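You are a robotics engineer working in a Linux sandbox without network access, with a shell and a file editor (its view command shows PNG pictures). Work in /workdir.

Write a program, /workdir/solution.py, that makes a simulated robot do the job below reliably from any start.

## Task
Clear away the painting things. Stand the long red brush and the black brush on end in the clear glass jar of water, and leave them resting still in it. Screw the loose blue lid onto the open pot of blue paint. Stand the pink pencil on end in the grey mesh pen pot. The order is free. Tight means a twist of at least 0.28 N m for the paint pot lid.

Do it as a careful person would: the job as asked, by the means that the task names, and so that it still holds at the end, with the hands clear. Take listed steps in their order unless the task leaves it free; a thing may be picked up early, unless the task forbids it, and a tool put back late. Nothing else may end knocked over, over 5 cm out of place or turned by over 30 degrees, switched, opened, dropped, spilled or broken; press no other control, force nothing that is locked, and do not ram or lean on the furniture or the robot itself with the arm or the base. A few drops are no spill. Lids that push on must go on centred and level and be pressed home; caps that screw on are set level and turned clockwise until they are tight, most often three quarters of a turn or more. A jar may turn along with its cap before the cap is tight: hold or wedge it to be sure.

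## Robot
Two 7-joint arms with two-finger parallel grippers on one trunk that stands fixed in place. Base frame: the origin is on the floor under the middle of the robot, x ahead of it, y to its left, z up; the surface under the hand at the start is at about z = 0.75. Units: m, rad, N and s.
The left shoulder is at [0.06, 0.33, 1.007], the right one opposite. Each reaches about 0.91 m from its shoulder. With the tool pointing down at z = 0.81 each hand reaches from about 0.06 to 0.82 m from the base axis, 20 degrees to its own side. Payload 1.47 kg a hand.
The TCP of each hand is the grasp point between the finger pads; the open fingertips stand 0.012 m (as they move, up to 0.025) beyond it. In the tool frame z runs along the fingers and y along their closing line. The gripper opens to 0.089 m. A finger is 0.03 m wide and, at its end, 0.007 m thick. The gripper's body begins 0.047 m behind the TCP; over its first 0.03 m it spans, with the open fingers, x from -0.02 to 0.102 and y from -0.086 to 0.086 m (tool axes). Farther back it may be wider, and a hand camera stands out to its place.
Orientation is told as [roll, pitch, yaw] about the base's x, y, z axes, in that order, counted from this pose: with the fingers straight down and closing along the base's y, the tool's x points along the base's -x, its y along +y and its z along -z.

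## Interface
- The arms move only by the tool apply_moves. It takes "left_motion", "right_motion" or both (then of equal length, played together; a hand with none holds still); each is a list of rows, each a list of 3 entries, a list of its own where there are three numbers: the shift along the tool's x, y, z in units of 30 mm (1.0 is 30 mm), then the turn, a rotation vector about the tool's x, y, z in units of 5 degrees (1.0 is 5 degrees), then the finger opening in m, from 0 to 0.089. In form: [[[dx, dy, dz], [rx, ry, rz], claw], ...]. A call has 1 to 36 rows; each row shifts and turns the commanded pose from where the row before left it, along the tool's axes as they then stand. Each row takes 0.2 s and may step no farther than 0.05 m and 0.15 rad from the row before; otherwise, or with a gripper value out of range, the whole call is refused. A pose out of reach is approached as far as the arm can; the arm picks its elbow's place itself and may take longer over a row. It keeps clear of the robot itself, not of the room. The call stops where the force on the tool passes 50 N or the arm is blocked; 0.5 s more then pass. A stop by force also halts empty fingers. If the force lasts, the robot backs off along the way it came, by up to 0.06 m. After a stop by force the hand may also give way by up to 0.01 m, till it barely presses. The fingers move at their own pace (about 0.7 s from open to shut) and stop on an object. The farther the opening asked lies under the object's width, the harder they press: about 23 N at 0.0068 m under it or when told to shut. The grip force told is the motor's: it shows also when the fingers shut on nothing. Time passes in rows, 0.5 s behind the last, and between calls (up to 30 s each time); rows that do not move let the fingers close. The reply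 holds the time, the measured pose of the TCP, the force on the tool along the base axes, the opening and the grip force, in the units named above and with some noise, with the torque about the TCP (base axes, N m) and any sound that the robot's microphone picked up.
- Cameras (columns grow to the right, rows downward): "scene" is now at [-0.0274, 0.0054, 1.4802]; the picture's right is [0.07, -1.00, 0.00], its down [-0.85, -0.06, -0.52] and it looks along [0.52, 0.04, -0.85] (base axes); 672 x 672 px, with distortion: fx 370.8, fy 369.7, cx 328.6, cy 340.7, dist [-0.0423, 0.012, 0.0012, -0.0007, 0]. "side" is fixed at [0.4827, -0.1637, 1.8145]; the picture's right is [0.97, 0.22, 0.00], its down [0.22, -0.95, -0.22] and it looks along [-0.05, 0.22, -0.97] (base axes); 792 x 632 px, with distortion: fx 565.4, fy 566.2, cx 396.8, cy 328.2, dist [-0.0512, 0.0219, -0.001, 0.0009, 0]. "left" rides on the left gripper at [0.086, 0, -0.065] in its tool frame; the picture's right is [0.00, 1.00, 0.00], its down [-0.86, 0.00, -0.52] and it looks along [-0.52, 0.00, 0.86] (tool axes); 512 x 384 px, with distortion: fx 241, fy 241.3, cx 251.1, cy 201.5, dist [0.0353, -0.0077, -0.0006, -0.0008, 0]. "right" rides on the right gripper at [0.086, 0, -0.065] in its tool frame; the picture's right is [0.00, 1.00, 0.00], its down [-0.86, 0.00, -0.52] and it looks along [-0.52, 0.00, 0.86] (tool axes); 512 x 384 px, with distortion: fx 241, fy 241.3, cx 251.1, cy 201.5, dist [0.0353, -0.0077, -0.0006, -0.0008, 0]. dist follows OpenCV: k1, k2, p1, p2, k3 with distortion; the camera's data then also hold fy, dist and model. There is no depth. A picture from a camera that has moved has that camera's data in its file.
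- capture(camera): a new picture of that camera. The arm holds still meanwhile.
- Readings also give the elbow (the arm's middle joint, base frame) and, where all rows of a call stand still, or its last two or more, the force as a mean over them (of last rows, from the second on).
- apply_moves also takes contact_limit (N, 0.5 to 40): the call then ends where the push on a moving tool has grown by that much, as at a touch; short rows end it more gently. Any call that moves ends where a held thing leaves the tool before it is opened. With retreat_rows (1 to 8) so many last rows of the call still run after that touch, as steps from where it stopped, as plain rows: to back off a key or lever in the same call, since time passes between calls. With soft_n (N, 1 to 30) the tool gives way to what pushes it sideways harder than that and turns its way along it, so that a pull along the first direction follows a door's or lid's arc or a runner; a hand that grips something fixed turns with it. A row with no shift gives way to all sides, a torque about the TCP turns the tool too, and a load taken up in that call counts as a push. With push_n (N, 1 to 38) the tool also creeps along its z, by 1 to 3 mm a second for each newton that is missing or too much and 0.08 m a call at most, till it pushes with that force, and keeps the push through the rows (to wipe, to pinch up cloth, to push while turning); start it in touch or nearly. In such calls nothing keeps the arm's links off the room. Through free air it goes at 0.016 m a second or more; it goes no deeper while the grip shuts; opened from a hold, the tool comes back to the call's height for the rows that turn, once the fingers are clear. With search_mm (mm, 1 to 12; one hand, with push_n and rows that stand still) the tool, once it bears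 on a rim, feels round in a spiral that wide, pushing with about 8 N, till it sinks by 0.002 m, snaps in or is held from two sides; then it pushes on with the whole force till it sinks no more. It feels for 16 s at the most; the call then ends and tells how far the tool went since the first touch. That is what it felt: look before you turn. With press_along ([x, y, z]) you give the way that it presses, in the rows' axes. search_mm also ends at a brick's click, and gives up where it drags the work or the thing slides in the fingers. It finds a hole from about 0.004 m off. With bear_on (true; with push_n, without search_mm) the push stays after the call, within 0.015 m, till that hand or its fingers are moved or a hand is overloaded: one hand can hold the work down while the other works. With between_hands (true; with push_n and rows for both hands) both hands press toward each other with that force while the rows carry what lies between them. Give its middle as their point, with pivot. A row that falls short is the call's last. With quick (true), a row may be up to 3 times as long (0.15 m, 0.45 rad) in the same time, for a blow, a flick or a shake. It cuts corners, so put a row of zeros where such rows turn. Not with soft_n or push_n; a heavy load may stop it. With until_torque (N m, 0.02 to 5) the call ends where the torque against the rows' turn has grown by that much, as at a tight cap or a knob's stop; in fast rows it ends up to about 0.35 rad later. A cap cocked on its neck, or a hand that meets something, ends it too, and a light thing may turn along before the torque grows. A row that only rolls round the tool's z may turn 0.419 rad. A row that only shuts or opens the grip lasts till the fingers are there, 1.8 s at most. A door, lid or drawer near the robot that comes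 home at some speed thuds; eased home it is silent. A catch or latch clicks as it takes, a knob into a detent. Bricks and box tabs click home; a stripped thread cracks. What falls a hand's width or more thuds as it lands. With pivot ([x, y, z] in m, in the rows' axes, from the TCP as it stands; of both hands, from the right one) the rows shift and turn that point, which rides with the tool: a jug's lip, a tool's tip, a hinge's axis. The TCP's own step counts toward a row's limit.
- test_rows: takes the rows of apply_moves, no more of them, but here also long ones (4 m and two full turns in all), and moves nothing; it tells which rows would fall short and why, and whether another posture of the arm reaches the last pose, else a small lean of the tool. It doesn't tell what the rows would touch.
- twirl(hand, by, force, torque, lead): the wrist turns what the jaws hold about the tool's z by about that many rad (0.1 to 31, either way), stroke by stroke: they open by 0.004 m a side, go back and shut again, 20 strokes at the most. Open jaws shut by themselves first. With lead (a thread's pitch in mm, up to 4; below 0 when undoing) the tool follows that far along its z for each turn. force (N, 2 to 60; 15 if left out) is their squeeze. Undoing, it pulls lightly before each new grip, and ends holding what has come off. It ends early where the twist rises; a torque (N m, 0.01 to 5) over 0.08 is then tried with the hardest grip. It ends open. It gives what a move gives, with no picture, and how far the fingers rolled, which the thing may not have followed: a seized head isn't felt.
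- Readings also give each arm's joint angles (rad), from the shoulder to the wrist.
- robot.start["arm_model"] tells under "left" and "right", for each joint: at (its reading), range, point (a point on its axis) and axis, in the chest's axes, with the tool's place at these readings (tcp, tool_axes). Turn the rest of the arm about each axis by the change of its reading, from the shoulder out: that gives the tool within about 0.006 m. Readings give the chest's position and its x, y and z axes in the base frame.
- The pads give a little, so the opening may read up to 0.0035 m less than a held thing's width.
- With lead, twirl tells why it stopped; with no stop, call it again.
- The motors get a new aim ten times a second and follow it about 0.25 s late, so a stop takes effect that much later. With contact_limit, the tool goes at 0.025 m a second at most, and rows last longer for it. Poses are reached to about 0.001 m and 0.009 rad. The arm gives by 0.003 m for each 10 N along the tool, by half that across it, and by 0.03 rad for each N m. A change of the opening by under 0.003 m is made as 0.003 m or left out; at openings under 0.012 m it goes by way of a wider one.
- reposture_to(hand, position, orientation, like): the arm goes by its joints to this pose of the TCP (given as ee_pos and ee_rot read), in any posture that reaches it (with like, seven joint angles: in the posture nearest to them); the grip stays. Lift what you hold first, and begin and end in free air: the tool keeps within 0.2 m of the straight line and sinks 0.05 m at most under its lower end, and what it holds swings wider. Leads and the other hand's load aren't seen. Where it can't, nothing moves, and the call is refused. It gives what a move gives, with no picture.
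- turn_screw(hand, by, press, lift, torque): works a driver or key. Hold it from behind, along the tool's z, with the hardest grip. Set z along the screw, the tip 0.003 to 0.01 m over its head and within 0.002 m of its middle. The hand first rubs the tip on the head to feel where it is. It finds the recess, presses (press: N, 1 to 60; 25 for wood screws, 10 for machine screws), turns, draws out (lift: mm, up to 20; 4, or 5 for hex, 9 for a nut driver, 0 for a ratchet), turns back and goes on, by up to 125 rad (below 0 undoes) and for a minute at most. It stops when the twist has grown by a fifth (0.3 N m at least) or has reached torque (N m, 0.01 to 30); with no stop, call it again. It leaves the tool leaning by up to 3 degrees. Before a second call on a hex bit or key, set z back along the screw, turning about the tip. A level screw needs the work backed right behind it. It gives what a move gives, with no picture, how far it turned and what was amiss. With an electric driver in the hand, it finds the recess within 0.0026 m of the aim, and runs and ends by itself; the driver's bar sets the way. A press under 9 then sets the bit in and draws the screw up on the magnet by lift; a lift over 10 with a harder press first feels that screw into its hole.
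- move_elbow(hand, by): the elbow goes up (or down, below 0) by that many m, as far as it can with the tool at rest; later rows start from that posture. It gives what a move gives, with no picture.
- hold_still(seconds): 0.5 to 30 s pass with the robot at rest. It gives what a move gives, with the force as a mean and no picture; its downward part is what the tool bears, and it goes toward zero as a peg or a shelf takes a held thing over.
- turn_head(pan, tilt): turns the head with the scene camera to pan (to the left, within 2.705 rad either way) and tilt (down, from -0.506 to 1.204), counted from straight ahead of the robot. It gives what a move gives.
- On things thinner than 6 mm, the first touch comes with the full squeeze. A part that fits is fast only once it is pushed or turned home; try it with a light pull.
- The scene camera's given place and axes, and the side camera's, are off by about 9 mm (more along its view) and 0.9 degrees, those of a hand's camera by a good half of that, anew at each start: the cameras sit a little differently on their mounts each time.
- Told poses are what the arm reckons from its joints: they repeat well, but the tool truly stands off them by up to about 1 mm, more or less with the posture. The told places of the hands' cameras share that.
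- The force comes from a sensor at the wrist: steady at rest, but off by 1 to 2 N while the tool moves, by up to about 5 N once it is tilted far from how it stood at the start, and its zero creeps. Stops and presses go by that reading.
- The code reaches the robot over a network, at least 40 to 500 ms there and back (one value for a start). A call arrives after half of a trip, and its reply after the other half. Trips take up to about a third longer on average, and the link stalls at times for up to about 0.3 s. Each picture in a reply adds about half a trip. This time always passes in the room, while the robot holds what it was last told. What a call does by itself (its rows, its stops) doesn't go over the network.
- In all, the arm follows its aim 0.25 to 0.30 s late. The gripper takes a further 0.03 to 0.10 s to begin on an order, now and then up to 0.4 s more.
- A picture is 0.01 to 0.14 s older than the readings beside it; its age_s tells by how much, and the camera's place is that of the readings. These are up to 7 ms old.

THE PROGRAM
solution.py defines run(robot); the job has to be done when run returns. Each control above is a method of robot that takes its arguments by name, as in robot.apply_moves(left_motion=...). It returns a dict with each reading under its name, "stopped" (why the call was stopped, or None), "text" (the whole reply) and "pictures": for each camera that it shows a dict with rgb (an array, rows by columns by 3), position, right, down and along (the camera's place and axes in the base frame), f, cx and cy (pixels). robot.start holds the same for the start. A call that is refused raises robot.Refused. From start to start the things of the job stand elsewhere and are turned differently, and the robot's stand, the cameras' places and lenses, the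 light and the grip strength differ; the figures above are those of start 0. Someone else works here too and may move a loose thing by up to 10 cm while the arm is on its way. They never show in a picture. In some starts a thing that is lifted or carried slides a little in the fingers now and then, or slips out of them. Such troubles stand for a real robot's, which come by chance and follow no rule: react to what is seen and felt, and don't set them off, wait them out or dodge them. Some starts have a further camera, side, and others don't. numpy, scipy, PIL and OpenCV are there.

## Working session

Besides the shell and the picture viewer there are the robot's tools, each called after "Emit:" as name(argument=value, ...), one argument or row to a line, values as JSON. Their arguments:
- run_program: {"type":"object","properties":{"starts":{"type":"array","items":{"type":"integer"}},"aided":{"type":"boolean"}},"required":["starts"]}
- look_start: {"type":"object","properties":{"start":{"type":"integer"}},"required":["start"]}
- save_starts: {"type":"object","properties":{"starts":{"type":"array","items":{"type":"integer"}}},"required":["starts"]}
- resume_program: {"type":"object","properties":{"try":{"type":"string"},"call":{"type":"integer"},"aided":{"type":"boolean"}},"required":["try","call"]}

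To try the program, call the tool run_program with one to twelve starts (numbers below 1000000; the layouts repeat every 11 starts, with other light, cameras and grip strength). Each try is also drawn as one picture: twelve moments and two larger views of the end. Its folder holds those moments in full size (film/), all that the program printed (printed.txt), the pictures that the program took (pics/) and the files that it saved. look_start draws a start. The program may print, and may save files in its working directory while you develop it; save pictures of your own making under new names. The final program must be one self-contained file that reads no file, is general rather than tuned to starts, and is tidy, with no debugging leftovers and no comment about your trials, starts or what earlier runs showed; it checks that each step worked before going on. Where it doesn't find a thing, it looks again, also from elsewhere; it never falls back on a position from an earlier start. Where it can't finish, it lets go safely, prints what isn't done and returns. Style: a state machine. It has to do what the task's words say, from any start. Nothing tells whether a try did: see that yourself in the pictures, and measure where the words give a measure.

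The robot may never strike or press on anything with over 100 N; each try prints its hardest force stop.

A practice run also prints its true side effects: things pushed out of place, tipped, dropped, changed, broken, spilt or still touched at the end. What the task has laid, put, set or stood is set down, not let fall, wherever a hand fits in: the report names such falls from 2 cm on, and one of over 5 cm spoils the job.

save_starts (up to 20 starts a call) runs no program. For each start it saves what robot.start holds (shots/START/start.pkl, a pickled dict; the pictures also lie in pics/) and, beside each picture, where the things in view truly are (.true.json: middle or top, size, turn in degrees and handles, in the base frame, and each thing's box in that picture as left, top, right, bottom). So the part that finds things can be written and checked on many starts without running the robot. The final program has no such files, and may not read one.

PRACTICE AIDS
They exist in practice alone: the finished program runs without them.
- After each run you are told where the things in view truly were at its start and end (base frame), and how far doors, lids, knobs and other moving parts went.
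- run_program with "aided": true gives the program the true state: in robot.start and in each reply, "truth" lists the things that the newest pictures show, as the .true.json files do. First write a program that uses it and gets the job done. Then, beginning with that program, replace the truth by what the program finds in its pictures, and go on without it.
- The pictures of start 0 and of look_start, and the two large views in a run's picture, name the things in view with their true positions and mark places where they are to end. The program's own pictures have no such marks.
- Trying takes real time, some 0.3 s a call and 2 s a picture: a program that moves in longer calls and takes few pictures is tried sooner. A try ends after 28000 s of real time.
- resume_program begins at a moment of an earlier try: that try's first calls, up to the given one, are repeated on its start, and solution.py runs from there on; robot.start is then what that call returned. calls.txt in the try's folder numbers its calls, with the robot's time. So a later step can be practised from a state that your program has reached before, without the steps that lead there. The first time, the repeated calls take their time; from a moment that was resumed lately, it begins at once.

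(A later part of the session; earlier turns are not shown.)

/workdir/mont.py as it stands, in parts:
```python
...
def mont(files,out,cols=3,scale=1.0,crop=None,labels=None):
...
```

View /workdir/v/a.png

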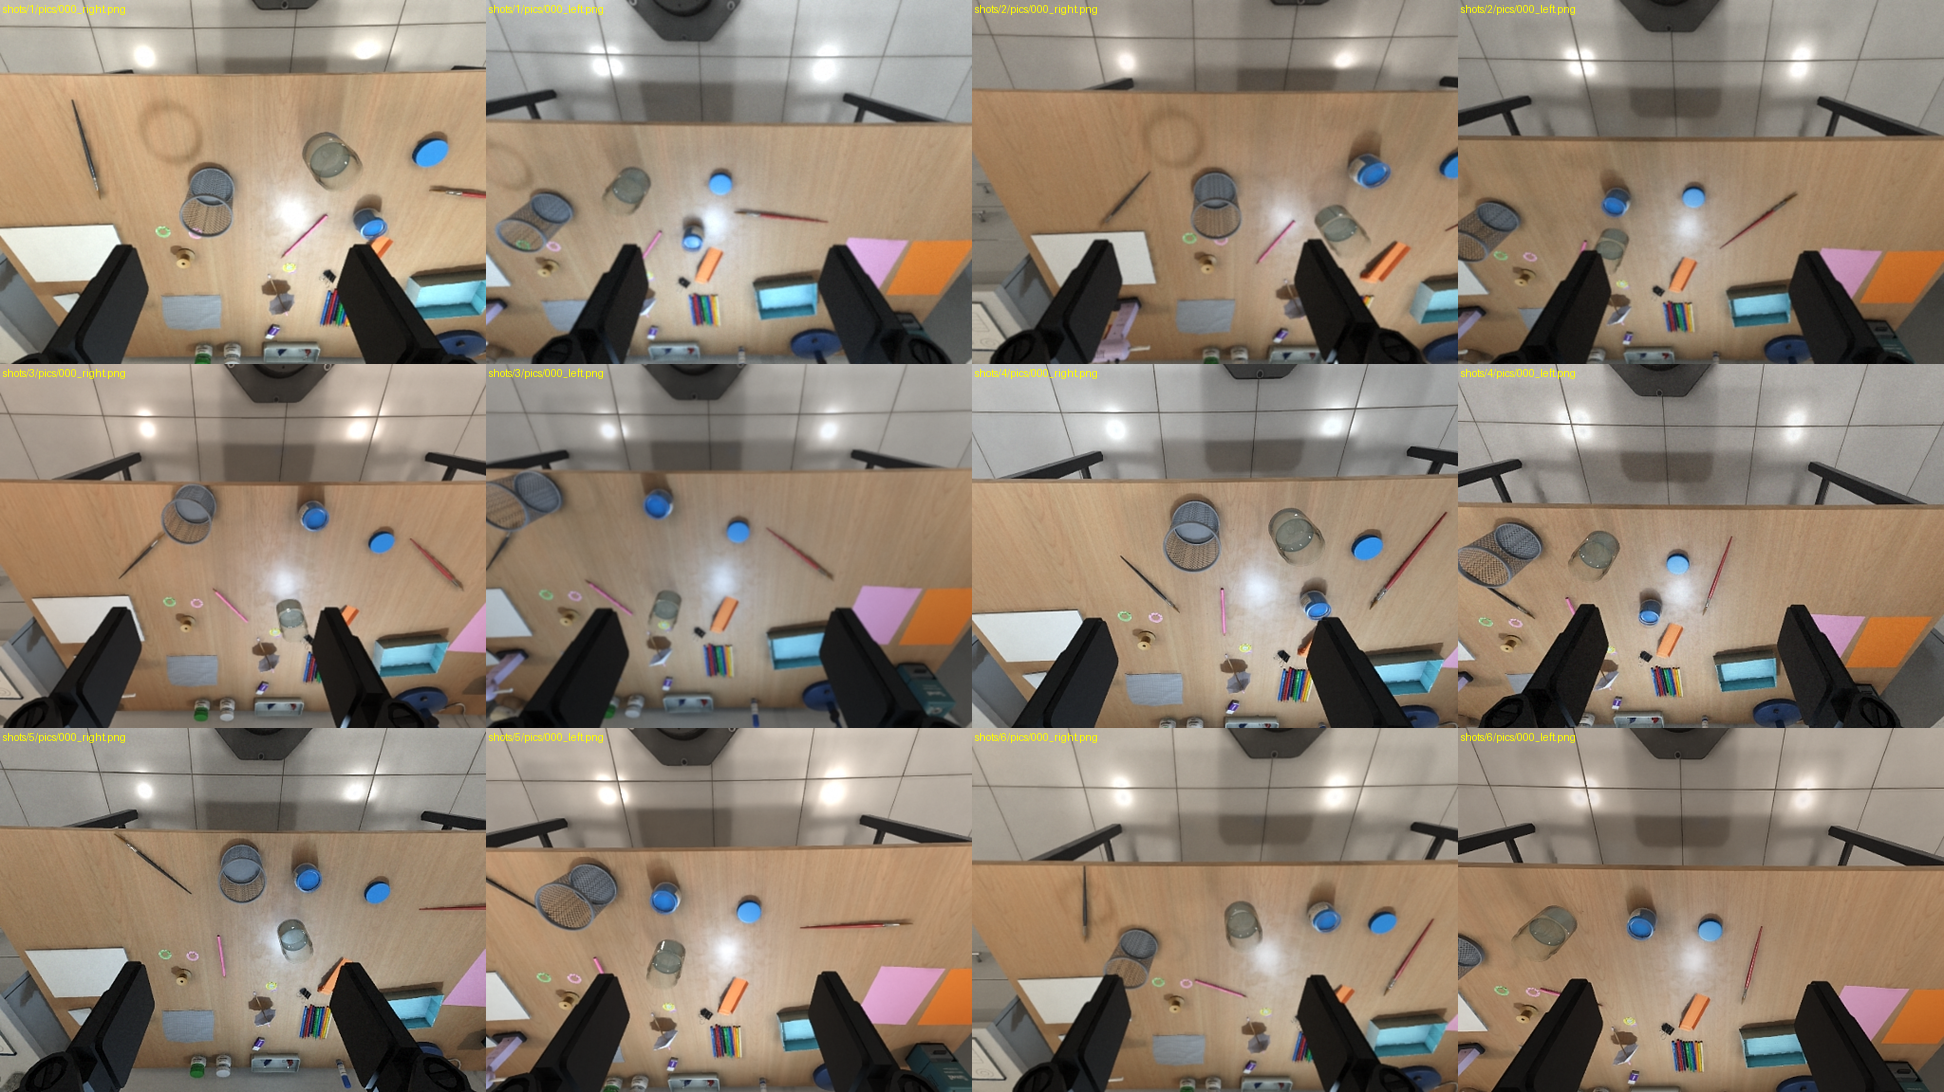

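View /workdir/v/b.png

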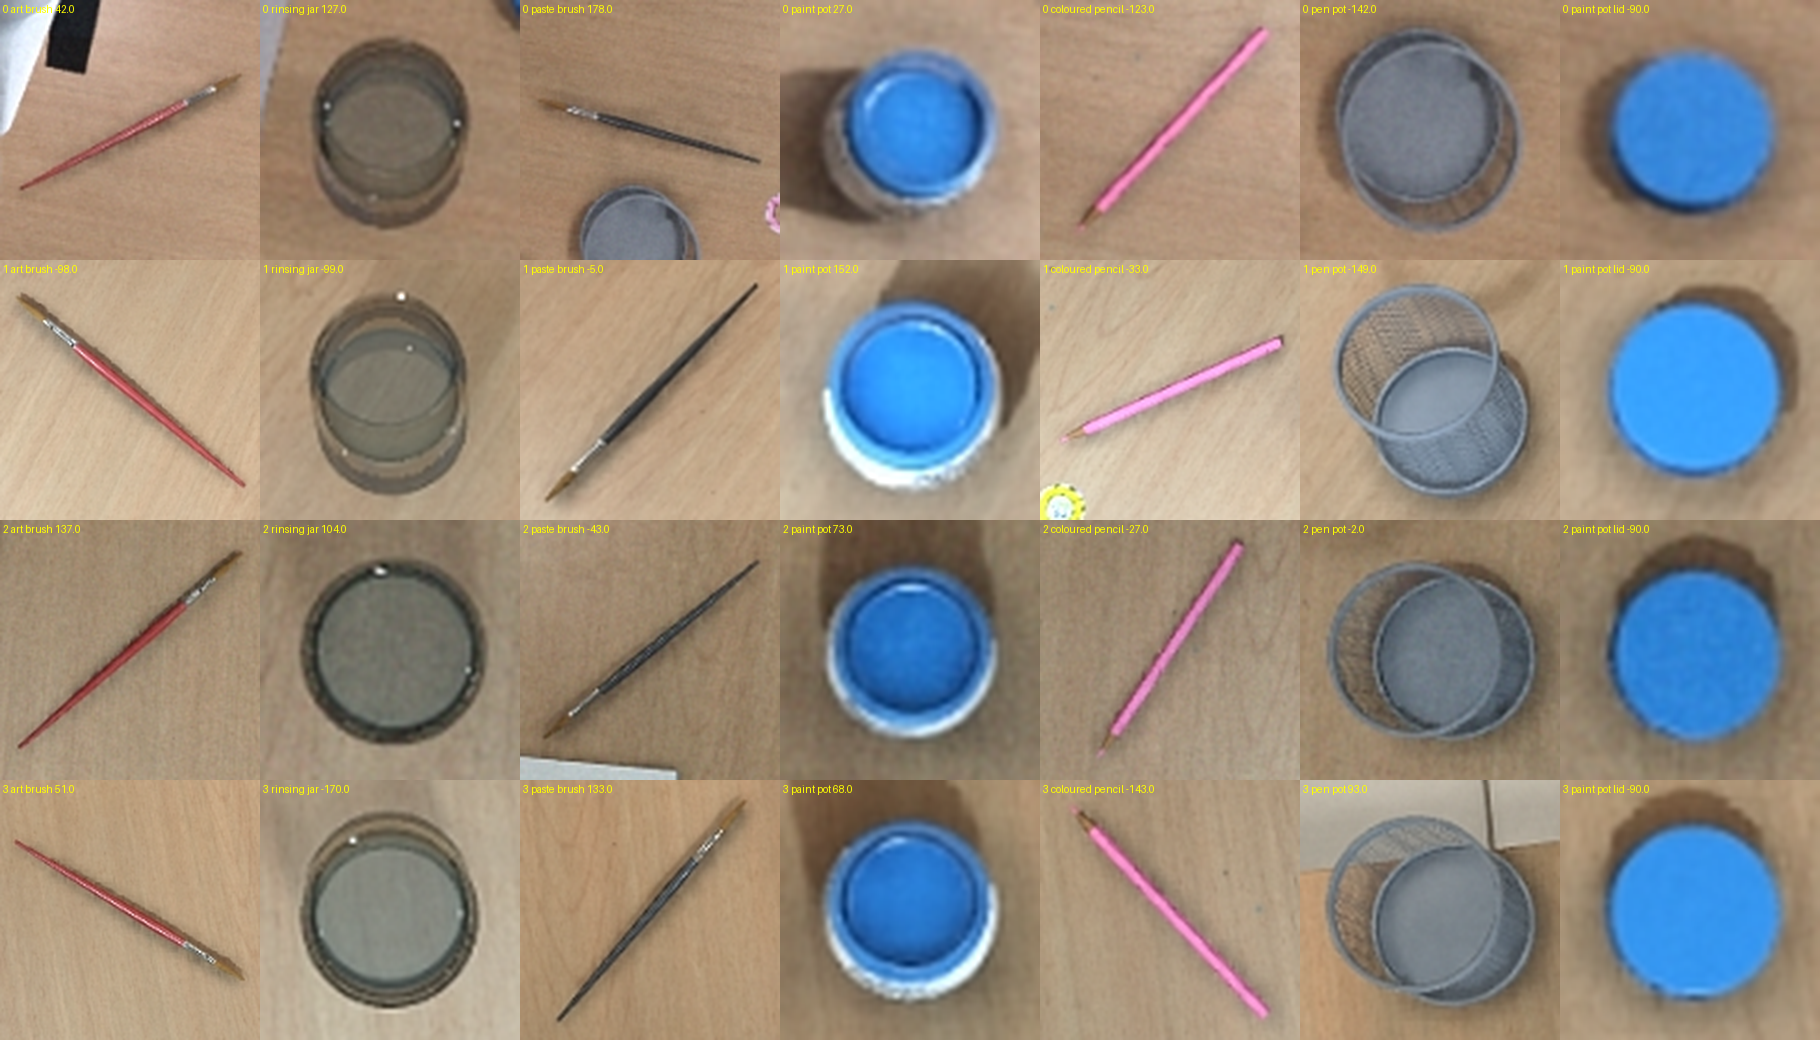

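```bash
mkdir -p /workdir/exp; cd /workdir; cat > exp/lib.py <<'E'
import math, time, pickle
import numpy as np, cv2
from scipy.spatial.transform import Rotation as Rot
np.set_printoptions(precision=4, suppress=True, linewidth=160)
DOWN = np.diag([-1.0, 1.0, -1.0])
def rv(v): return Rot.from_rotvec(v).as_matrix()
def logr(R): return Rot.from_matrix(R).as_rotvec()
def rz(a): return rv([0,0,a])
def tool_R(rpy): return Rot.from_euler('xyz', rpy).as_matrix() @ DOWN
def rpy_of(R): return Rot.from_matrix(R @ DOWN.T).as_euler('xyz')
class Bot:
    def __init__(s, robot):
        s.r = robot; s.last = robot.start; s.claw = {h: robot.start[h+'_opening'] for h in ('left','right')}
        s.log=[]
    def note(s, rep):
        s.last = rep; return rep
    def pose(s, h): return np.array(s.last[h+'_ee_pos']), tool_R(s.last[h+'_ee_rot'])
    def q(s,h): return np.array(s.last[h+'_joint angles'])
    def rows(s, h, p, R, claw=None, step=0.04, turn=0.14, n=None, frm=None):
        p0, R0 = frm or s.pose(h)
        if claw is not None: s.claw[h] = claw
        w = logr(R0.T @ R); d = np.array(p) - p0
        n = n or max(1, math.ceil(np.linalg.norm(d)/step), math.ceil(np.linalg.norm(w)/turn))
        out = []
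        for i in range(n):
            Ri = R0 @ rv(w*i/n)
            out.append([list(map(float,Ri.T @ d / n / 0.03)), list(map(float,w/n/math.radians(5))), float(min(0.089,s.claw[h]))])
        return out
    def go(s, h, p, R=None, claw=None, step=0.04, turn=0.14, n=None, **kw):
        if R is None: R = s.pose(h)[1]
        rows = s.rows(h, p, R, claw, step, turn, n)
        for i in range(0, len(rows), 36):
            rep = s.note(s.r.apply_moves(**{h+'_motion': rows[i:i+36]}, **kw))
            if rep['stopped']: print('STOP', rep['stopped']); break
        return rep
    def grip(s, h, claw, n=1):
        s.claw[h] = claw
        return s.note(s.r.apply_moves(**{h+'_motion': [[[0,0,0],[0,0,0],claw]]*n}))
    def snap(s, cam, name=None):
        rep = s.note(s.r.capture(camera=cam))
        if name: pickle.dump(rep, open(name+'.pkl','wb'))
        return rep['pictures'][cam]
    def show(s,h,tag=''):
        l=s.last
        print(tag,'t',l['time'],l[h+'_ee_pos'],l[h+'_ee_rot'],'F',l[h+'_contact_force'],'T',l[h+'_ft_torque'],'o',l[h+'_opening'],l[h+'_grasp_force'],'q',l[h+'_joint angles'],l['stopped'])
    def truth(s):
        return {t['name']:t for t in (s.last.get('truth') or [])}
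E
cat > exp/e1.py <<'E'
def run(robot):
    b=Bot(robot)
    print([k for k in robot.start]); print(robot.start.get('truth'))
    print([a for a in dir(robot) if not a.startswith('_')])
    t=time.time()
    rep=b.go('left',[0.45,0.25,1.0],DOWN); print(time.time()-t, rep['text'], list(rep['pictures']), [k for k in rep]); 
    b.show('left')
    for i in range(3):
        b.go('left',[0.45,0.25,1.0],DOWN); b.show('left')
    rep=robot.test_rows(left_motion=b.rows('left',[0.9,0.25,0.8],rz(-1.5)@DOWN,n=6)); print(rep)
    rep=robot.test_rows(left_motion=b.rows('left',[0.5,0.25,0.8],rz(1.5)@DOWN,n=1)); print(rep)
    # touch the table
    for claw in (0.0,0.02,0.05):
        b.go('left',[0.50,0.28,0.79],DOWN,claw=claw); b.grip('left',claw,3); b.show('left','above')
        rep=b.go('left',[0.50,0.28,0.765],DOWN,step=0.001,contact_limit=3); b.show('left','touch'); print(rep['text'][-300:])
        b.note(robot.hold_still(seconds=0.5)); b.show('left','held')
    b.go('left',[0.45,0.12,1.0],DOWN,claw=0.02)
    # right camera looks at left gripper
    Rr=rv([math.radians(60),0,0])@rz(-math.pi/2)@DOWN
    b.go('right',[0.45,-0.2,1.05],rz(-math.pi/2)@DOWN); b.show('right')
    b.go('right',[0.45,-0.12,1.0],rv([math.radians(118),0,0])@rz(-math.pi/2)@DOWN); b.show('right')
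    for k,yaw in enumerate([0,45,90,135,180,270]):
        b.go('left',[0.45,0.12,1.0],rz(math.radians(yaw))@DOWN); b.show('left')
        b.snap('right',f'g{k}')
    b.note(robot.turn_head(pan=0.0,tilt=0.3)); print(b.last['text'][-200:], list(b.last['pictures']))
    b.snap('scene','h0')
E
cat > mk.sh <<'E'
#!/bin/bash
cat exp/lib.py exp/$1.py > solution.py
E
chmod +x mk.sh; ./mk.sh e1
```

```text
(no output)
```

Emit:
run_program(
  starts=[0],
  aided=true,
)

```text
start 0: the program crashed; ended at 39 s after 23 calls; force stops 0; side effects: none; picture: runs/002_start0/film.png
truly, at the start (base frame, m): art brush middle [0.508, 0.383, 0.755], turned 42.0 degrees; rinsing jar middle [0.44, 0.105, 0.794], turned 127.0 degrees; paste brush middle [0.569, -0.177, 0.754], turned 178.0 degrees; paint pot middle [0.689, 0.089, 0.775], turned 27.0 degrees; coloured pencil middle [0.718, -0.114, 0.753], turned -123.0 degrees; pen pot middle [0.574, -0.26, 0.799], turned -142.0 degrees; paint pot lid middle [0.5, 0.2, 0.756], turned -90.0 degrees
truly, at the end (base frame, m): art brush middle [0.508, 0.383, 0.755], turned 42.0 degrees; rinsing jar middle [0.44, 0.105, 0.794], turned 127.0 degrees; paste brush middle [0.569, -0.177, 0.754], turned 178.0 degrees; paint pot middle [0.689, 0.089, 0.775], turned 27.0 degrees; coloured pencil middle [0.718, -0.114, 0.753], turned -123.0 degrees; pen pot middle [0.574, -0.26, 0.799], turned -142.0 degrees; paint pot lid middle [0.5, 0.2, 0.756], turned -90.0 degrees; paper swim ring middle [0.685, -0.215, 0.75], its own corners [[0.674, -0.204, 0.75], [0.674, -0.226, 0.75], [0.696, -0.226, 0.75], [0.696, -0.204, 0.75]], 100% lying open; paper swim ring middle [0.68, -0.285, 0.75], its own corners [[0.669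, -0.274, 0.75], [0.669, -0.296, 0.75], [0.691, -0.296, 0.75], [0.691, -0.275, 0.75]], 100% lying open; paper slide middle [0.756, 0.163, 0.761], its own corners [[0.7, 0.208, 0.758], [0.685, 0.173, 0.758], [0.794, 0.132, 0.75], [0.805, 0.157, 0.75]], 75% lying open; wooden parasol stand middle [0.75, -0.245, 0.763], turned -90.0 degrees; black binder clip jaw middle [0.816, 0.1, 0.758], turned to -0.0 degrees (shut 0.0, open 38.0); black binder clip upper wire middle [0.822, 0.093, 0.766], turned to -0.0 degrees (shut 0.0, open 160.0); paper swim ring middle [0.793, -0.002, 0.75], its own corners [[0.782, 0.009, 0.75], [0.782, -0.013, 0.75], [0.804, -0.013, 0.75], [0.804, 0.009, 0.75]], 100% lying open; paper air bed middle [0.796, 0.002, 0.75], its own corners [[0.78, 0.006, 0.75], [0.786, -0.012, 0.75], [0.816, -0.001, 0.75], [0.81, 0.016, 0.75]], 100% lying open; binder clip middle [0.817, 0.098, 0.758], turned -50.0 degrees
truly, parts that move: black binder clip jaw turns from 0 (shut) to 38 (open) degrees: -0 at the start, -0 to -0 on the way, -0 at the end; black binder clip upper wire turns from 0 (shut) to 160 (open) degrees: -0 at the start, -0 to -0 on the way, -0 at the end
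 0.26, -0.101, 2.347, 0.051, 0.536, -3.063] None
above t 23.0 [0.4995, 0.2806, 0.79] [0.0, 0.002, 0.002] F [-0.2, 0.1, -0.1] T [-0.02, -0.03, 0.0] o 0.0501 0.2 q [0.218, 0.22, -0.103, 2.346, 0.042, 0.578, -3.058] None
STOP stopped in row 19 (left hand): the force on the tool changed by as much as was asked; the commanded pose now lies on the row's line, as far along as the tool got
touch t 27.5 [0.5, 0.2801, 0.7722] [0.0, 0.002, 0.002] F [-0.3, -0.1, 0.2] T [0.0, -0.05, 0.0] o 0.0501 0.1 q [0.211, 0.267, -0.096, 2.347, 0.051, 0.529, -3.065] stopped in row 19 (left hand): the force on the tool changed by as much as was asked; the commanded pose now lies on the row's line, as far along as the tool got
83]
chest position: [0.0001, 0.0001, 1.007]
chest axes: [[1.0, 0.0, 0.0], [0.0, 1.0, 0.0], [0.0, 0.0, 1.0]]
head pan, tilt: [0.072, 1.023]
stopped in row 19 (left hand): the force on the tool changed by as much as was asked; the commanded pose now lies on the row's line, as far along as the tool got
held t 28.5 [0.5, 0.2801, 0.7722] [0.0, 0.002, 0.002] F [-0.4, -0.1, 0.1] T [0.01, -0.06, 0.0] o 0.0501 0.2 q [0.211, 0.267, -0.096, 2.349, 0.051, 0.529, -3.065] None
 t 33.8 [0.4501, -0.1999, 1.0503] [-0.005, 0.003, -1.567] F [-0.2, 0.3, 0.3] T [-0.05, -0.03, 0.0] o 0.0888 0.1 q [0.752, -0.246, -0.382, 2.039, -0.089, 1.337, -1.175] None
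 t 37.5 [0.4495, -0.1204, 1.0003] [3.138, 1.08, 1.567] F [-1.1, 0.5, -0.7] T [0.08, 0.06, -0.13] o 0.0888 0.0 q [1.998, -0.895, -2.061, 2.358, 1.265, 1.398, -2.7] None
 t 38.5 [0.4502, 0.1202, 1.0004] [0.002, 0.0, -0.007] F [-0.6, 0.2, 0.1] T [-0.03, -0.09, 0.0] o 0.0199 0.1 q [0.405, -0.108, 0.084, 2.063, 0.009, 1.187, -2.663] None
Traceback (most recent call last):
  File "solution.py", line 70, in run
    b.go('left',[0.45,0.12,1.0],rz(math.radians(yaw))@DOWN); b.show('left')
    ~~~~^^^^^^^^^^^^^^^^^^^^^^^^^^^^^^^^^^^^^^^^^^^^^^^^^^^
  File "solution.py", line 31, in go
    rows = s.rows(h, p, R, claw, step, turn, n)
  File "solution.py", line 20, in rows
    p0, R0 = frm or s.pose(h)
                    ~~~~~~^^^
  File "solution.py", line 17, in pose
    def pose(s, h): return np.array(s.last[h+'_ee_pos']), tool_R(s.last[h+'_ee_rot'])
                                    ~~~~~~^^^^^^^^^^^^^
KeyError: 'left_ee_pos'
```

```bash
cd /workdir; ls runs/002_start0 runs/002_start0/pics | head -60; cut -c1-420 runs/002_start0/printed.txt | head -70; cat runs/002_start0/calls.txt | cut -c1-200 | head -30
```

```text
runs/002_start0:
calls.txt
film
film.png
g0.pkl
pics
printed.txt
solution.py

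runs/002_start0/pics:
000_left.json
000_left.png
000_right.json
000_right.png
000_scene.json
000_scene.png
000_side.json
000_side.png
028_right.json
028_right.png
['stopped', 'text', 'time', 'left_ee_pos', 'left_ee_rot', 'left_contact_force', 'left_ft_torque', 'left_opening', 'left_grasp_force', 'left_joint angles', 'left_elbow', 'right_ee_pos', 'right_ee_rot', 'right_contact_force', 'right_ft_torque', 'right_opening', 'right_grasp_force', 'right_joint angles', 'right_elbow', 'chest position', 'chest axes', 'head pan, tilt', 'truth', 'pictures', 'arm_model']
[{'name': 'art brush', 'centre': [0.508, 0.383, 0.755], 'size': [0.225, 0.009, 0.01], 'yaw': 42.0, 'tilt': 0, 'foot_top_z': [0.75, 0.76]}, {'name': 'rinsing jar', 'centre': [0.44, 0.105, 0.794], 'size': [0.066, 0.066, 0.088], 'yaw': 127.0, 'tilt': 0, 'foot_top_z': [0.75, 0.838]}, {'name': 'paste brush', 'centre': [0.569, -0.177, 0.754], 'size': [0.18, 0.007, 0.008], 'yaw': 178.0, 'tilt': 0, 'foot_top_z': [0.75, 0.758
['Refused', 'start']
0.9572553634643555 time: 1.4
left_ee_pos: [0.4496, 0.2501, 0.9994]
left_ee_rot: [0.002, 0.005, 0.0]
left_contact_force: [0.0, 0.1, 0.1]
left_ft_torque: [-0.02, 0.0, 0.0]
left_opening: 0.0888
left_grasp_force: 0.1
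left_joint angles: [1.189, -0.415, -0.859, 2.201, -0.328, 1.243, -2.656]
left_elbow: [0.064, 0.425, 1.2889]
right_ee_pos: [0.3623, -0.1485, 1.0878]
right_ee_rot: [0.0, 0.001, -0.002]
right_contact_force: [-0.1, 0.0, -0.1]
right_ft_torque: [0.0, -0.01, 0.01]
right_opening: 0.0888
right_grasp_force: 0.1
right_joint angles: [1.091, -0.473, -0.419, 2.1, -0.187, 1.482, -2.41]
right_elbow: [0.037, -0.42, 1.29]
left joints allow a turn about the tool's z of: [1.047, -5.934]
chest position: [0.0001, 0.0001, 1.007]
chest axes: [[1.0, 0.0, 0.0001], [0.0, 1.0, 0.0], [-0.0001, 0.0, 1.0]]
head pan, tilt: [0.072, 1.023] [] ['stopped', 'text', 'time', 'left_ee_pos', 'left_ee_rot', 'left_contact_force', 'left_ft_torque', 'left_opening', 'left_grasp_force', 'left_joint angles', 'left_elbow', 'right_ee_pos', 'right_ee_rot', 'right_contact_force', 'right_ft_torque', 'right_opening', 'right_grasp_force', 'right_joint angles', 'right_elbow', "left joints allow a turn about the tool's z of", 'chest position', 
 t 1.4 [0.4496, 0.2501, 0.9994] [0.002, 0.005, 0.0] F [0.0, 0.1, 0.1] T [-0.02, 0.0, 0.0] o 0.0888 0.1 q [1.189, -0.415, -0.859, 2.201, -0.328, 1.243, -2.656] None
 t 2.2 [0.4504, 0.2499, 1.0006] [0.002, -0.005, -0.002] F [-0.4, 0.1, -0.1] T [-0.01, -0.06, 0.0] o 0.0888 0.1 q [1.185, -0.421, -0.852, 2.204, -0.335, 1.237, -2.651] None
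 t 3.0 [0.4506, 0.2498, 0.9995] [-0.007, 0.004, 0.0] F [-0.4, 0.0, 0.0] T [0.0, -0.06, 0.0] o 0.0888 0.0 q [1.19, -0.417, -0.862, 2.203, -0.323, 1.237, -2.662] None
 t 3.8 [0.4496, 0.2498, 1.0007] [0.002, -0.005, -0.001] F [-0.4, 0.2, 0.0] T [-0.03, -0.06, 0.0] o 0.0888 0.0 q [1.183, -0.424, -0.848, 2.208, -0.337, 1.237, -2.649] None
{'stopped': None, 'text': 'left hand would fall short: row 3, 4, 5, 6 (row 3: joint 7 at its end (1 is at the shoulder); short by 0.018 m and 0.052 rad; no clear posture reaches the last pose from here)', 'left hand would fall short': 'row 3, 4, 5, 6 (row 3: joint 7 at its end (1 is at the shoulder); short by 0.018 m and 0.052 rad; no clear posture reaches the last pose from here)', 'truth': [{'name': 'art brush', 'c
{'stopped': None, 'text': 'every row is in reach', 'every row is in reach': '', 'truth': [{'name': 'art brush', 'centre': [0.508, 0.383, 0.755], 'size': [0.225, 0.009, 0.01], 'yaw': 42.0, 'tilt': 0, 'foot_top_z': [0.75, 0.76]}, {'name': 'rinsing jar', 'centre': [0.44, 0.105, 0.794], 'size': [0.066, 0.066, 0.088], 'yaw': 127.0, 'tilt': 0, 'foot_top_z': [0.75, 0.838]}, {'name': 'paste brush', 'centre': [0.569, -0.177, 
above t 7.4 [0.4995, 0.2809, 0.7895] [0.0, 0.0, 0.002] F [0.2, 0.2, 0.1] T [-0.04, 0.04, 0.0] o 0.0 16.7 q [0.229, 0.222, -0.115, 2.347, 0.045, 0.576, -3.063] None
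STOP stopped in row 18 (left hand): the force on the tool changed by as much as was asked; the commanded pose now lies on the row's line, as far along as the tool got
touch t 11.5 [0.4995, 0.2807, 0.7738] [0.0, 0.002, 0.002] F [-0.3, -0.1, 0.1] T [0.01, -0.06, 0.0] o 0.0 16.8 q [0.223, 0.262, -0.108, 2.349, 0.054, 0.534, -3.068] stopped in row 18 (left hand): the force on the tool changed by as much as was asked; the commanded pose now lies on the row's line, as far along as the tool got
83]
chest position: [0.0001, 0.0001, 1.007]
chest axes: [[1.0, 0.0, 0.0], [0.0, 1.0, 0.0], [0.0, 0.0, 1.0]]
head pan, tilt: [0.072, 1.023]
stopped in row 18 (left hand): the force on the tool changed by as much as was asked; the commanded pose now lies on the row's line, as far along as the tool got
held t 12.6 [0.4995, 0.2807, 0.7738] [0.0, 0.0, 0.002] F [-0.4, -0.2, 0.2] T [0.03, -0.05, 0.0] o 0.0 16.4 q [0.223, 0.262, -0.108, 2.349, 0.054, 0.532, -3.068] None
above t 15.2 [0.4998, 0.2796, 0.7896] [0.0, 0.0, 0.002] F [-0.3, 0.4, -0.2] T [-0.06, -0.05, 0.0] o 0.0199 0.1 q [0.225, 0.222, -0.108, 2.346, 0.044, 0.578, -3.058] None
STOP stopped in row 18 (left hand): the force on the tool changed by as much as was asked; the commanded pose now lies on the row's line, as far along as the tool got
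touch t 19.3 [0.5002, 0.2795, 0.7746] [0.0, 0.002, 0.002] F [-0.2, 0.0, 0.0] T [0.0, -0.03, 0.0] o 0.0199 0.0 q [0.218, 0.262, -0.101, 2.347, 0.051, 0.536, -3.063] stopped in row 18 (left hand): the force on the tool changed by as much as was asked; the commanded pose now lies on the row's line, as far along as the tool got
83]
chest position: [0.0001, 0.0001, 1.007]
chest axes: [[1.0, 0.0, 0.0], [0.0, 1.0, 0.0], [0.0, 0.0, 1.0]]
head pan, tilt: [0.072, 1.023]
stopped in row 18 (left hand): the force on the tool changed by as much as was asked; the commanded pose now lies on the row's line, as far along as the tool got
held t 20.4 [0.5, 0.2796, 0.7746] [0.0, 0.002, 0.002] F [-0.1, 0.1, 0.1] T [-0.02, -0.01, 0.0] o 0.0199 0.0 q [0.218, 0.26, -0.101, 2.347, 0.051, 0.536, -3.063] None
above t 23.0 [0.4995, 0.2806, 0.79] [0.0, 0.002, 0.002] F [-0.2, 0.1, -0.1] T [-0.02, -0.03, 0.0] o 0.0501 0.2 q [0.218, 0.22, -0.103, 2.346, 0.042, 0.578, -3.058] None
STOP stopped in row 19 (left hand): the force on the tool changed by as much as was asked; the commanded pose now lies on the row's line, as far along as the tool got
touch t 27.5 [0.5, 0.2801, 0.7722] [0.0, 0.002, 0.002] F [-0.3, -0.1, 0.2] T [0.0, -0.05, 0.0] o 0.0501 0.1 q [0.211, 0.267, -0.096, 2.347, 0.051, 0.529, -3.065] stopped in row 19 (left hand): the force on the tool changed by as much as was asked; the commanded pose now lies on the row's line, as far along as the tool got
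83]
chest position: [0.0001, 0.0001, 1.007]
chest axes: [[1.0, 0.0, 0.0], [0.0, 1.0, 0.0], [0.0, 0.0, 1.0]]
head pan, tilt: [0.072, 1.023]
stopped in row 19 (left hand): the force on the tool changed by as much as was asked; the commanded pose now lies on the row's line, as far along as the tool got
held t 28.5 [0.5, 0.2801, 0.7722] [0.0, 0.002, 0.002] F [-0.4, -0.1, 0.1] T [0.01, -0.06, 0.0] o 0.0501 0.2 q [0.211, 0.267, -0.096, 2.349, 0.051, 0.529, -3.065] None
 t 33.8 [0.4501, -0.1999, 1.0503] [-0.005, 0.003, -1.567] F [-0.2, 0.3, 0.3] T [-0.05, -0.03, 0.0] o 0.0888 0.1 q [0.752, -0.246, -0.382, 2.039, -0.089, 1.337, -1.175] None
 t 37.5 [0.4495, -0.1204, 1.0003] [3.138, 1.08, 1.567] F [-1.1, 0.5, -0.7] T [0.08, 0.06, -0.13] o 0.0888 0.0 q [1.998, -0.895, -2.061, 2.358, 1.265, 1.398, -2.7] None
 t 38.5 [0.4502, 0.1202, 1.0004] [0.002, 0.0, -0.007] F [-0.6, 0.2, 0.1] T [-0.03, -0.09, 0.0] o 0.0199 0.1 q [0.405, -0.108, 0.084, 2.063, 0.009, 1.187, -2.663] None
Traceback (most recent call last):
  File "solution.py", line 70, in run
    b.go('left',[0.45,0.12,1.0],rz(math.radians(yaw))@DOWN); b.show('left')
    ~~~~^^^^^^^^^^^^^^^^^^^^^^^^^^^^^^^^^^^^^^^^^^^^^^^^^^^
  File "solution.py", line 31, in go
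    rows = s.rows(h, p, R, claw, step, turn, n)
1 1.4 s apply_moves
2 2.2 s apply_moves
3 3.0 s apply_moves
4 3.8 s apply_moves
5 3.9 s test_rows
6 4.0 s test_rows
7 6.2 s apply_moves
8 7.4 s apply_moves
9 11.5 s apply_moves
10 12.6 s hold_still
11 14.0 s apply_moves
12 15.2 s apply_moves
13 19.3 s apply_moves
14 20.4 s hold_still
15 21.8 s apply_moves
16 23.0 s apply_moves
17 27.5 s apply_moves
18 28.5 s hold_still
19 30.8 s apply_moves
20 33.8 s apply_moves
21 37.5 s apply_moves
22 38.5 s apply_moves
23 38.6 s capture
```

```bash
cd /workdir; cat > exp/lib.py <<'E'
import math, time, pickle
import numpy as np, cv2
from scipy.spatial.transform import Rotation as Rot
np.set_printoptions(precision=4, suppress=True, linewidth=160)
DOWN = np.diag([-1.0, 1.0, -1.0])
def rv(v): return Rot.from_rotvec(v).as_matrix()
def logr(R): return Rot.from_matrix(R).as_rotvec()
def rz(a): return rv([0,0,a])
def tool_R(rpy): return Rot.from_euler('xyz', rpy).as_matrix() @ DOWN
def rpy_of(R): return Rot.from_matrix(R @ DOWN.T).as_euler('xyz')
class Bot:
    def __init__(s, robot):
        s.r = robot; s.last = robot.start; s.claw = {h: robot.start[h+'_opening'] for h in ('left','right')}
        s.cmd={h:s.pose(h) for h in s.claw}; s.T={}; s.note(robot.start)
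    def note(s, rep):
        if 'left_ee_pos' in rep: s.last = rep
        for t in rep.get('truth') or []: s.T[t['name']]=t
        return rep
    def sync(s,h): s.cmd[h]=s.pose(h)
    def pose(s, h): return np.array(s.last[h+'_ee_pos']), tool_R(s.last[h+'_ee_rot'])
    def q(s,h): return np.array(s.last[h+'_joint angles'])
    def rows(s, h, p, R, claw=None, step=0.04, turn=0.14, n=None, frm=None):
        p0, R0 = frm or s.cmd[h]
        if claw is not None: s.claw[h] = claw
        w = logr(R0.T @ R); d = np.array(p) - p0
        n = n or max(1, math.ceil(np.linalg.norm(d)/step), math.ceil(np.linalg.norm(w)/turn))
        out = []
        for i in range(n):
            Ri = R0 @ rv(w*i/n)
            out.append([list(map(float,Ri.T @ d / n / 0.03)), list(map(float,w/n/math.radians(5))), float(min(0.089,s.claw[h]))])
        return out
    def go(s, h, p, R=None, claw=None, step=0.04, turn=0.14, n=None, **kw):
        if R is None: R = s.cmd[h][1]
        rows = s.rows(h, p, R, claw, step, turn, n)
        for i in range(0, len(rows), 36):
            rep = s.note(s.r.apply_moves(**{h+'_motion': rows[i:i+36]}, **kw))
            if rep['stopped']: print('STOP', rep['stopped']); s.sync(h); return rep
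        s.cmd[h]=(np.array(p,float),R)
        if np.linalg.norm(s.pose(h)[0]-p)>0.004: print('SHORT',s.pose(h)[0]-p, extra(rep))
        return rep
    def grip(s, h, claw, n=1):
        s.claw[h] = claw
        return s.note(s.r.apply_moves(**{h+'_motion': [[[0,0,0],[0,0,0],claw]]*n}))
    def snap(s, cam, name=None):
        rep = s.note(s.r.capture(camera=cam))
        if name: pickle.dump((rep,{k:v for k,v in s.last.items() if k!='pictures'}), open(name+'.pkl','wb'))
        return rep['pictures'][cam]
    def show(s,h,tag=''):
        l=s.last
        print(tag,'t',l['time'],l[h+'_ee_pos'],l[h+'_ee_rot'],'F',l[h+'_contact_force'],'T',l[h+'_ft_torque'],'o',l[h+'_opening'],l[h+'_grasp_force'],'q',l[h+'_joint angles'],extra(l))
def extra(rep):
    return [l for l in rep['text'].split('\n') if not (l.startswith(('left_','right_','chest','time','head pan')) or 'joints allow' in l)]
E
cat > exp/e1.py <<'E'
def run(robot):
    b=Bot(robot)
    b.go('left',[0.45,0.12,1.0],DOWN,claw=0.02)
    b.go('right',[0.45,-0.2,1.05],rz(-math.pi/2)@DOWN); b.show('right')
    b.go('right',[0.45,-0.12,1.0],rv([math.radians(118),0,0])@rz(-math.pi/2)@DOWN); b.show('right')
    for k,yaw in enumerate([0,90,180,270]):
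        b.go('left',[0.45,0.12,1.0],rz(math.radians(yaw))@DOWN); b.show('left')
        b.snap('right',f'g{k}')
    b.grip('left',0.089); b.snap('right','g4')
    b.go('left',[0.45,0.12,1.0],rz(math.radians(180))@DOWN)
    b.snap('right','g5')
    b.go('left',[0.35,0.45,1.0])
    b.note(robot.turn_head(pan=0.0,tilt=0.3)); print(extra(b.last), list(b.last['pictures']))
    b.snap('scene','h0')
    b.go('right',[0.35,-0.3,1.1],rv([0,-math.radians(130),0])@rz(math.pi)@DOWN if 0 else rv([math.radians(118),0,0])@rz(-math.pi/2)@DOWN); b.show('right')
    b.go('right',[0.35,-0.3,1.1],rz(-math.radians(55))@rv([math.radians(135),0,0])@rz(-math.pi/2)@DOWN); b.show('right')
    b.snap('right','h1')
E
./mk.sh e1
```

```text
(no output)
```

Emit:
run_program(
  starts=[0],
  aided=true,
)

```text
start 0: the program ran to its end; ended at 32 s after 21 calls; force stops 0; side effects: none; picture: runs/003_start0/film.png
truly, at the start (base frame, m): art brush middle [0.508, 0.383, 0.755], turned 42.0 degrees; rinsing jar middle [0.44, 0.105, 0.794], turned 127.0 degrees; paste brush middle [0.569, -0.177, 0.754], turned 178.0 degrees; paint pot middle [0.689, 0.089, 0.775], turned 27.0 degrees; coloured pencil middle [0.718, -0.114, 0.753], turned -123.0 degrees; pen pot middle [0.574, -0.26, 0.799], turned -142.0 degrees; paint pot lid middle [0.5, 0.2, 0.756], turned -90.0 degrees
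truly, at the end (base frame, m): art brush middle [0.508, 0.383, 0.755], turned 42.0 degrees; rinsing jar middle [0.44, 0.105, 0.794], turned 127.0 degrees; paste brush middle [0.569, -0.177, 0.754], turned 178.0 degrees; paint pot middle [0.689, 0.089, 0.775], turned 27.0 degrees; coloured pencil middle [0.718, -0.114, 0.753], turned -123.0 degrees; pen pot middle [0.574, -0.26, 0.799], turned -142.0 degrees; paint pot lid middle [0.5, 0.2, 0.756], turned -90.0 degrees
truly, parts that move: black binder clip jaw turns from 0 (shut) to 38 (open) degrees: -0 at the start, -0 to -0 on the way, -0 at the end; black binder clip upper wire turns from 0 (shut) to 160 (open) degrees: -0 at the start, -0 to -0 on the way, -0 at the end
 t 4.5 [0.4498, -0.2002, 1.051] [-0.005, 0.003, -1.569] F [0.0, 0.2, 0.1] T [-0.04, -0.01, 0.0] o 0.0888 0.0 q [0.75, -0.25, -0.382, 2.039, -0.089, 1.339, -1.173] []
 t 8.1 [0.4498, -0.1202, 1.0005] [-3.133, 1.079, 1.581] F [-1.4, 0.6, -0.5] T [0.05, 0.08, -0.17] o 0.0888 0.2 q [2.007, -0.883, -2.07, 2.356, 1.274, 1.408, -2.695] []
 t 8.9 [0.45, 0.1202, 0.9996] [-0.002, 0.0, -0.002] F [-0.3, 0.1, -0.1] T [-0.02, -0.05, 0.0] o 0.0199 0.1 q [1.309, -0.154, -0.771, 2.065, -0.113, 1.189, -2.557] []
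 t 12.1 [0.4495, 0.1201, 0.9999] [-0.002, -0.003, 1.573] F [-0.1, -0.1, -0.1] T [0.02, -0.02, 0.0] o 0.0199 0.1 q [1.122, -0.133, -0.595, 2.065, -0.084, 1.189, -1.007] []
 t 15.6 [0.4502, 0.1197, 0.9996] [-0.004, 0.001, 3.14] F [-0.3, -0.3, -0.1] T [0.04, -0.06, 0.01] o 0.0199 0.0 q [1.042, -0.124, -0.52, 2.063, -0.07, 1.187, 0.55] []
 t 18.7 [0.4501, 0.12, 0.9996] [0.002, 0.003, -1.571] F [-0.2, -0.1, 0.1] T [0.0, -0.03, 0.0] o 0.0199 0.0 q [0.89, -0.117, -0.377, 2.065, -0.051, 1.185, 2.107] []
[] []
 t 30.3 [0.3495, -0.3005, 1.1002] [-3.127, 1.085, 1.581] F [-1.5, 0.7, -0.1] T [0.03, 0.09, -0.18] o 0.0888 0.0 q [1.105, -0.422, -1.782, 2.517, 1.103, 2.002, -2.398] []
 t 32.3 [0.3499, -0.3006, 1.1002] [3.114, 0.843, 0.775] F [-0.9, 0.6, -0.3] T [0.05, 0.08, -0.11] o 0.0888 0.0 q [0.405, -0.461, -1.311, 3.039, 1.548, 1.869, -2.873] ["right hand out of reach, approached as far as the arm can: row 7 (row 7: the arm would meet the robot's body; short by 0.0 m and 0.07 rad)"]
```

```bash
cd /workdir; cat > cam.py <<'E'
import numpy as np, cv2, pickle
def project(p,P):
    P=np.asarray(P,float)
    R=np.array([p['right'],p['down'],p['along']])
    c=(P-p['position'])@R.T
    x=c[...,0]/c[...,2];y=c[...,1]/c[...,2]
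    k1,k2,p1,p2,k3=p['dist'];r2=x*x+y*y;g=1+k1*r2+k2*r2**2+k3*r2**3
    return np.stack([p['f']*(x*g+2*p1*x*y+p2*(r2+2*x*x))+p['cx'],p['fy']*(y*g+p1*(r2+2*y*y)+2*p2*x*y)+p['cy']],-1)
def ray(p,uv):
    K=np.array([[p['f'],0,p['cx']],[0,p['fy'],p['cy']],[0,0,1]])
    n=cv2.undistortPoints(np.array(uv,float).reshape(-1,1,2),K,np.array(p['dist'],float)).reshape(-1,2)
    R=np.array([p['right'],p['down'],p['along']])
    return np.c_[n,np.ones(len(n))]@R
E
python3 - <<'E'
import sys; sys.path.insert(0,'exp')
from lib import *; from cam import *; from mont import mont
ims=[]
for k,ax in [(0,0),(1,1),(4,1),(5,0)]:
    rep,l=pickle.load(open(f'runs/003_start0/g{k}.pkl','rb')); p=rep['pictures']['right']
    P=np.array(l['left_ee_pos']);R=tool_R(l['left_ee_rot'])
    # resample on the tool's plane
    a=np.arange(-0.13,0.13,0.0005); z=np.arange(-0.26,0.04,0.0005)
    A,Z=np.meshgrid(a,z)
    W=P+A[...,None]*R[:,ax]+Z[...,None]*R[:,2]
    uv=project(p,W).astype(np.float32)
    im=cv2.remap(p['rgb'],uv[...,0],uv[...,1],cv2.INTER_CUBIC)
    im=(255*(im/255.)**0.6).astype(np.uint8)
    for i,v in enumerate(np.arange(-0.12,0.13,0.02)):
        u=int(round((v+0.13)/0.0005)); im[::4,u]=(255,0,0) if abs(v)<1e-6 else (0,200,0); cv2.putText(im,str(round(v*100)),(u,595),0,0.35,(255,255,0))
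    for v in np.arange(-0.26,0.04,0.02):
        u=int(round((v+0.26)/0.0005)); im[u,::4]=(255,0,0) if abs(v)<1e-6 else (0,200,0); cv2.putText(im,str(round(v*100)),(0,u),0,0.35,(255,255,0))
    ims.append(im)
ims+= [pickle.load(open(f'runs/003_start0/h0.pkl','rb'))[0]['pictures']['scene']['rgb'][:600,76:596], pickle.load(open(f'runs/003_start0/h1.pkl','rb'))[0]['pictures']['right']['rgb']]
mont(ims,'v/a.png',3)
E
```

```text
(no output)
```

View /workdir/v/a.png

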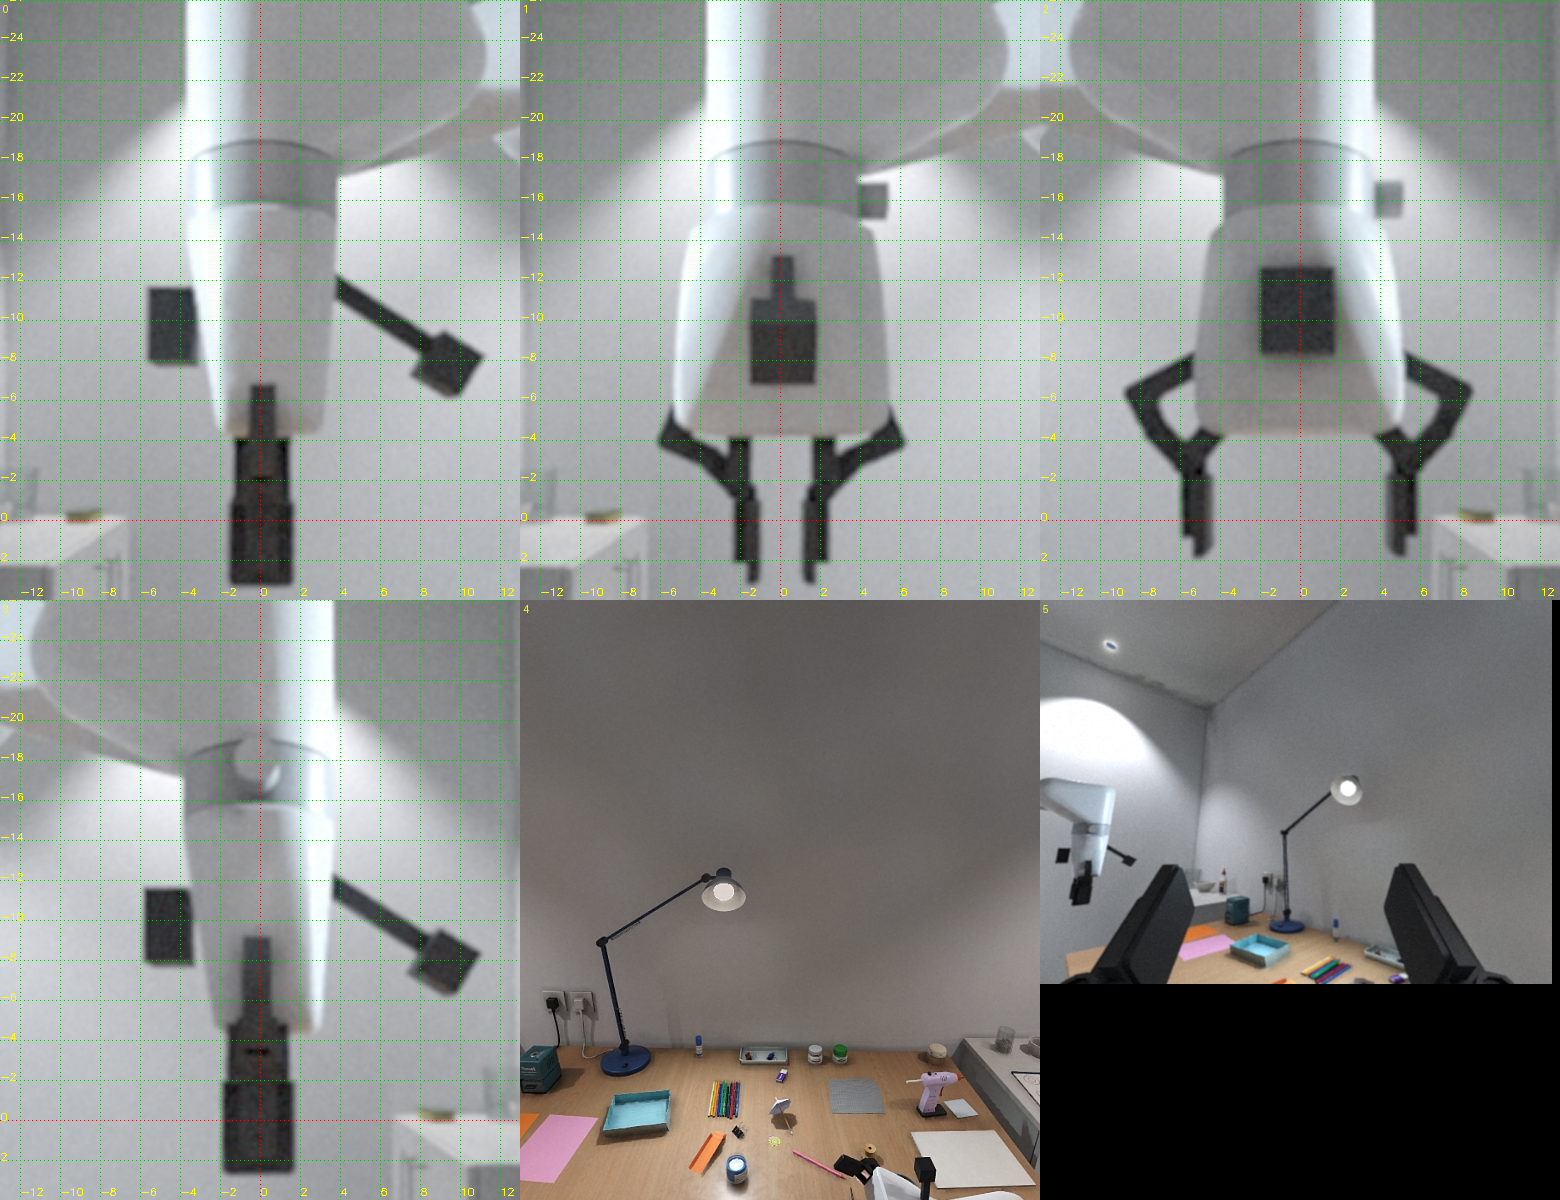

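```bash
cd /workdir; python3 - <<'E'
import sys; sys.path.insert(0,'exp')
from lib import *; from cam import *
a=pickle.load(open(f'runs/003_start0/h0.pkl','rb'))[0]['pictures']['scene'];b=pickle.load(open(f'runs/003_start0/h1.pkl','rb'))[0]['pictures']['right']
for u,v in [((280,292),(307,190)),((158,342),(245,232)),((181,460),(247,326))]:
    A=np.zeros((3,3));B=np.zeros(3)
    for p,uv in((a,u),(b,v)):
        d=ray(p,[uv])[0];d/=np.linalg.norm(d);M=np.eye(3)-np.outer(d,d);A+=M;B+=M@p['position']
    print(np.linalg.solve(A,B))
E
cat > exp/e2.py <<'E'
def run(robot):
    b=Bot(robot); h='left'
    lid=np.array(b.T['paint pot lid']['centre']); pot=np.array(b.T['paint pot']['centre'])
    R=rz(math.radians(270))@DOWN
    b.go(h,[lid[0],lid[1],1.0],rz(math.radians(135))@DOWN)
    b.go(h,[lid[0],lid[1],0.9],R); b.snap(h,'a0')
    b.go(h,[lid[0],lid[1],0.80],claw=0.064); b.snap(h,'a1')
    b.go(h,[lid[0],lid[1],0.7735],step=0.01); b.show(h,'down')
    b.grip(h,0.040); b.show(h,'grip'); b.snap(h,'a2')
    b.go(h,[lid[0],lid[1],0.88]); b.show(h,'up'); b.snap(h,'a3')
    b.go(h,[pot[0],pot[1],0.88]); b.snap(h,'a4')
    b.go(h,[pot[0],pot[1],0.835]); b.snap(h,'a5'); b.show(h,'over')
    b.go(h,[pot[0],pot[1],0.80],step=0.001,contact_limit=4); b.show(h,'touch'); b.snap(h,'a6')
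    print(b.T['paint pot'],b.T['paint pot lid'])
    for i in range(12):
        rep=b.note(robot.apply_moves(left_motion=[[[0,0,0],[0,0,2.5],0.040]]*2,push_n=15,bear_on=True,until_torque=0.4)); b.show(h,'turn')
        b.snap(h)
        print(b.T['paint pot']['yaw'],b.T['paint pot']['centre'],b.T['paint pot lid'])
        if rep['stopped']: break
E
./mk.sh e2
```

```text
[1.11   0.1523 1.3558]
[1.1378 0.5539 1.1933]
[1.1481 0.5363 0.7425]
```

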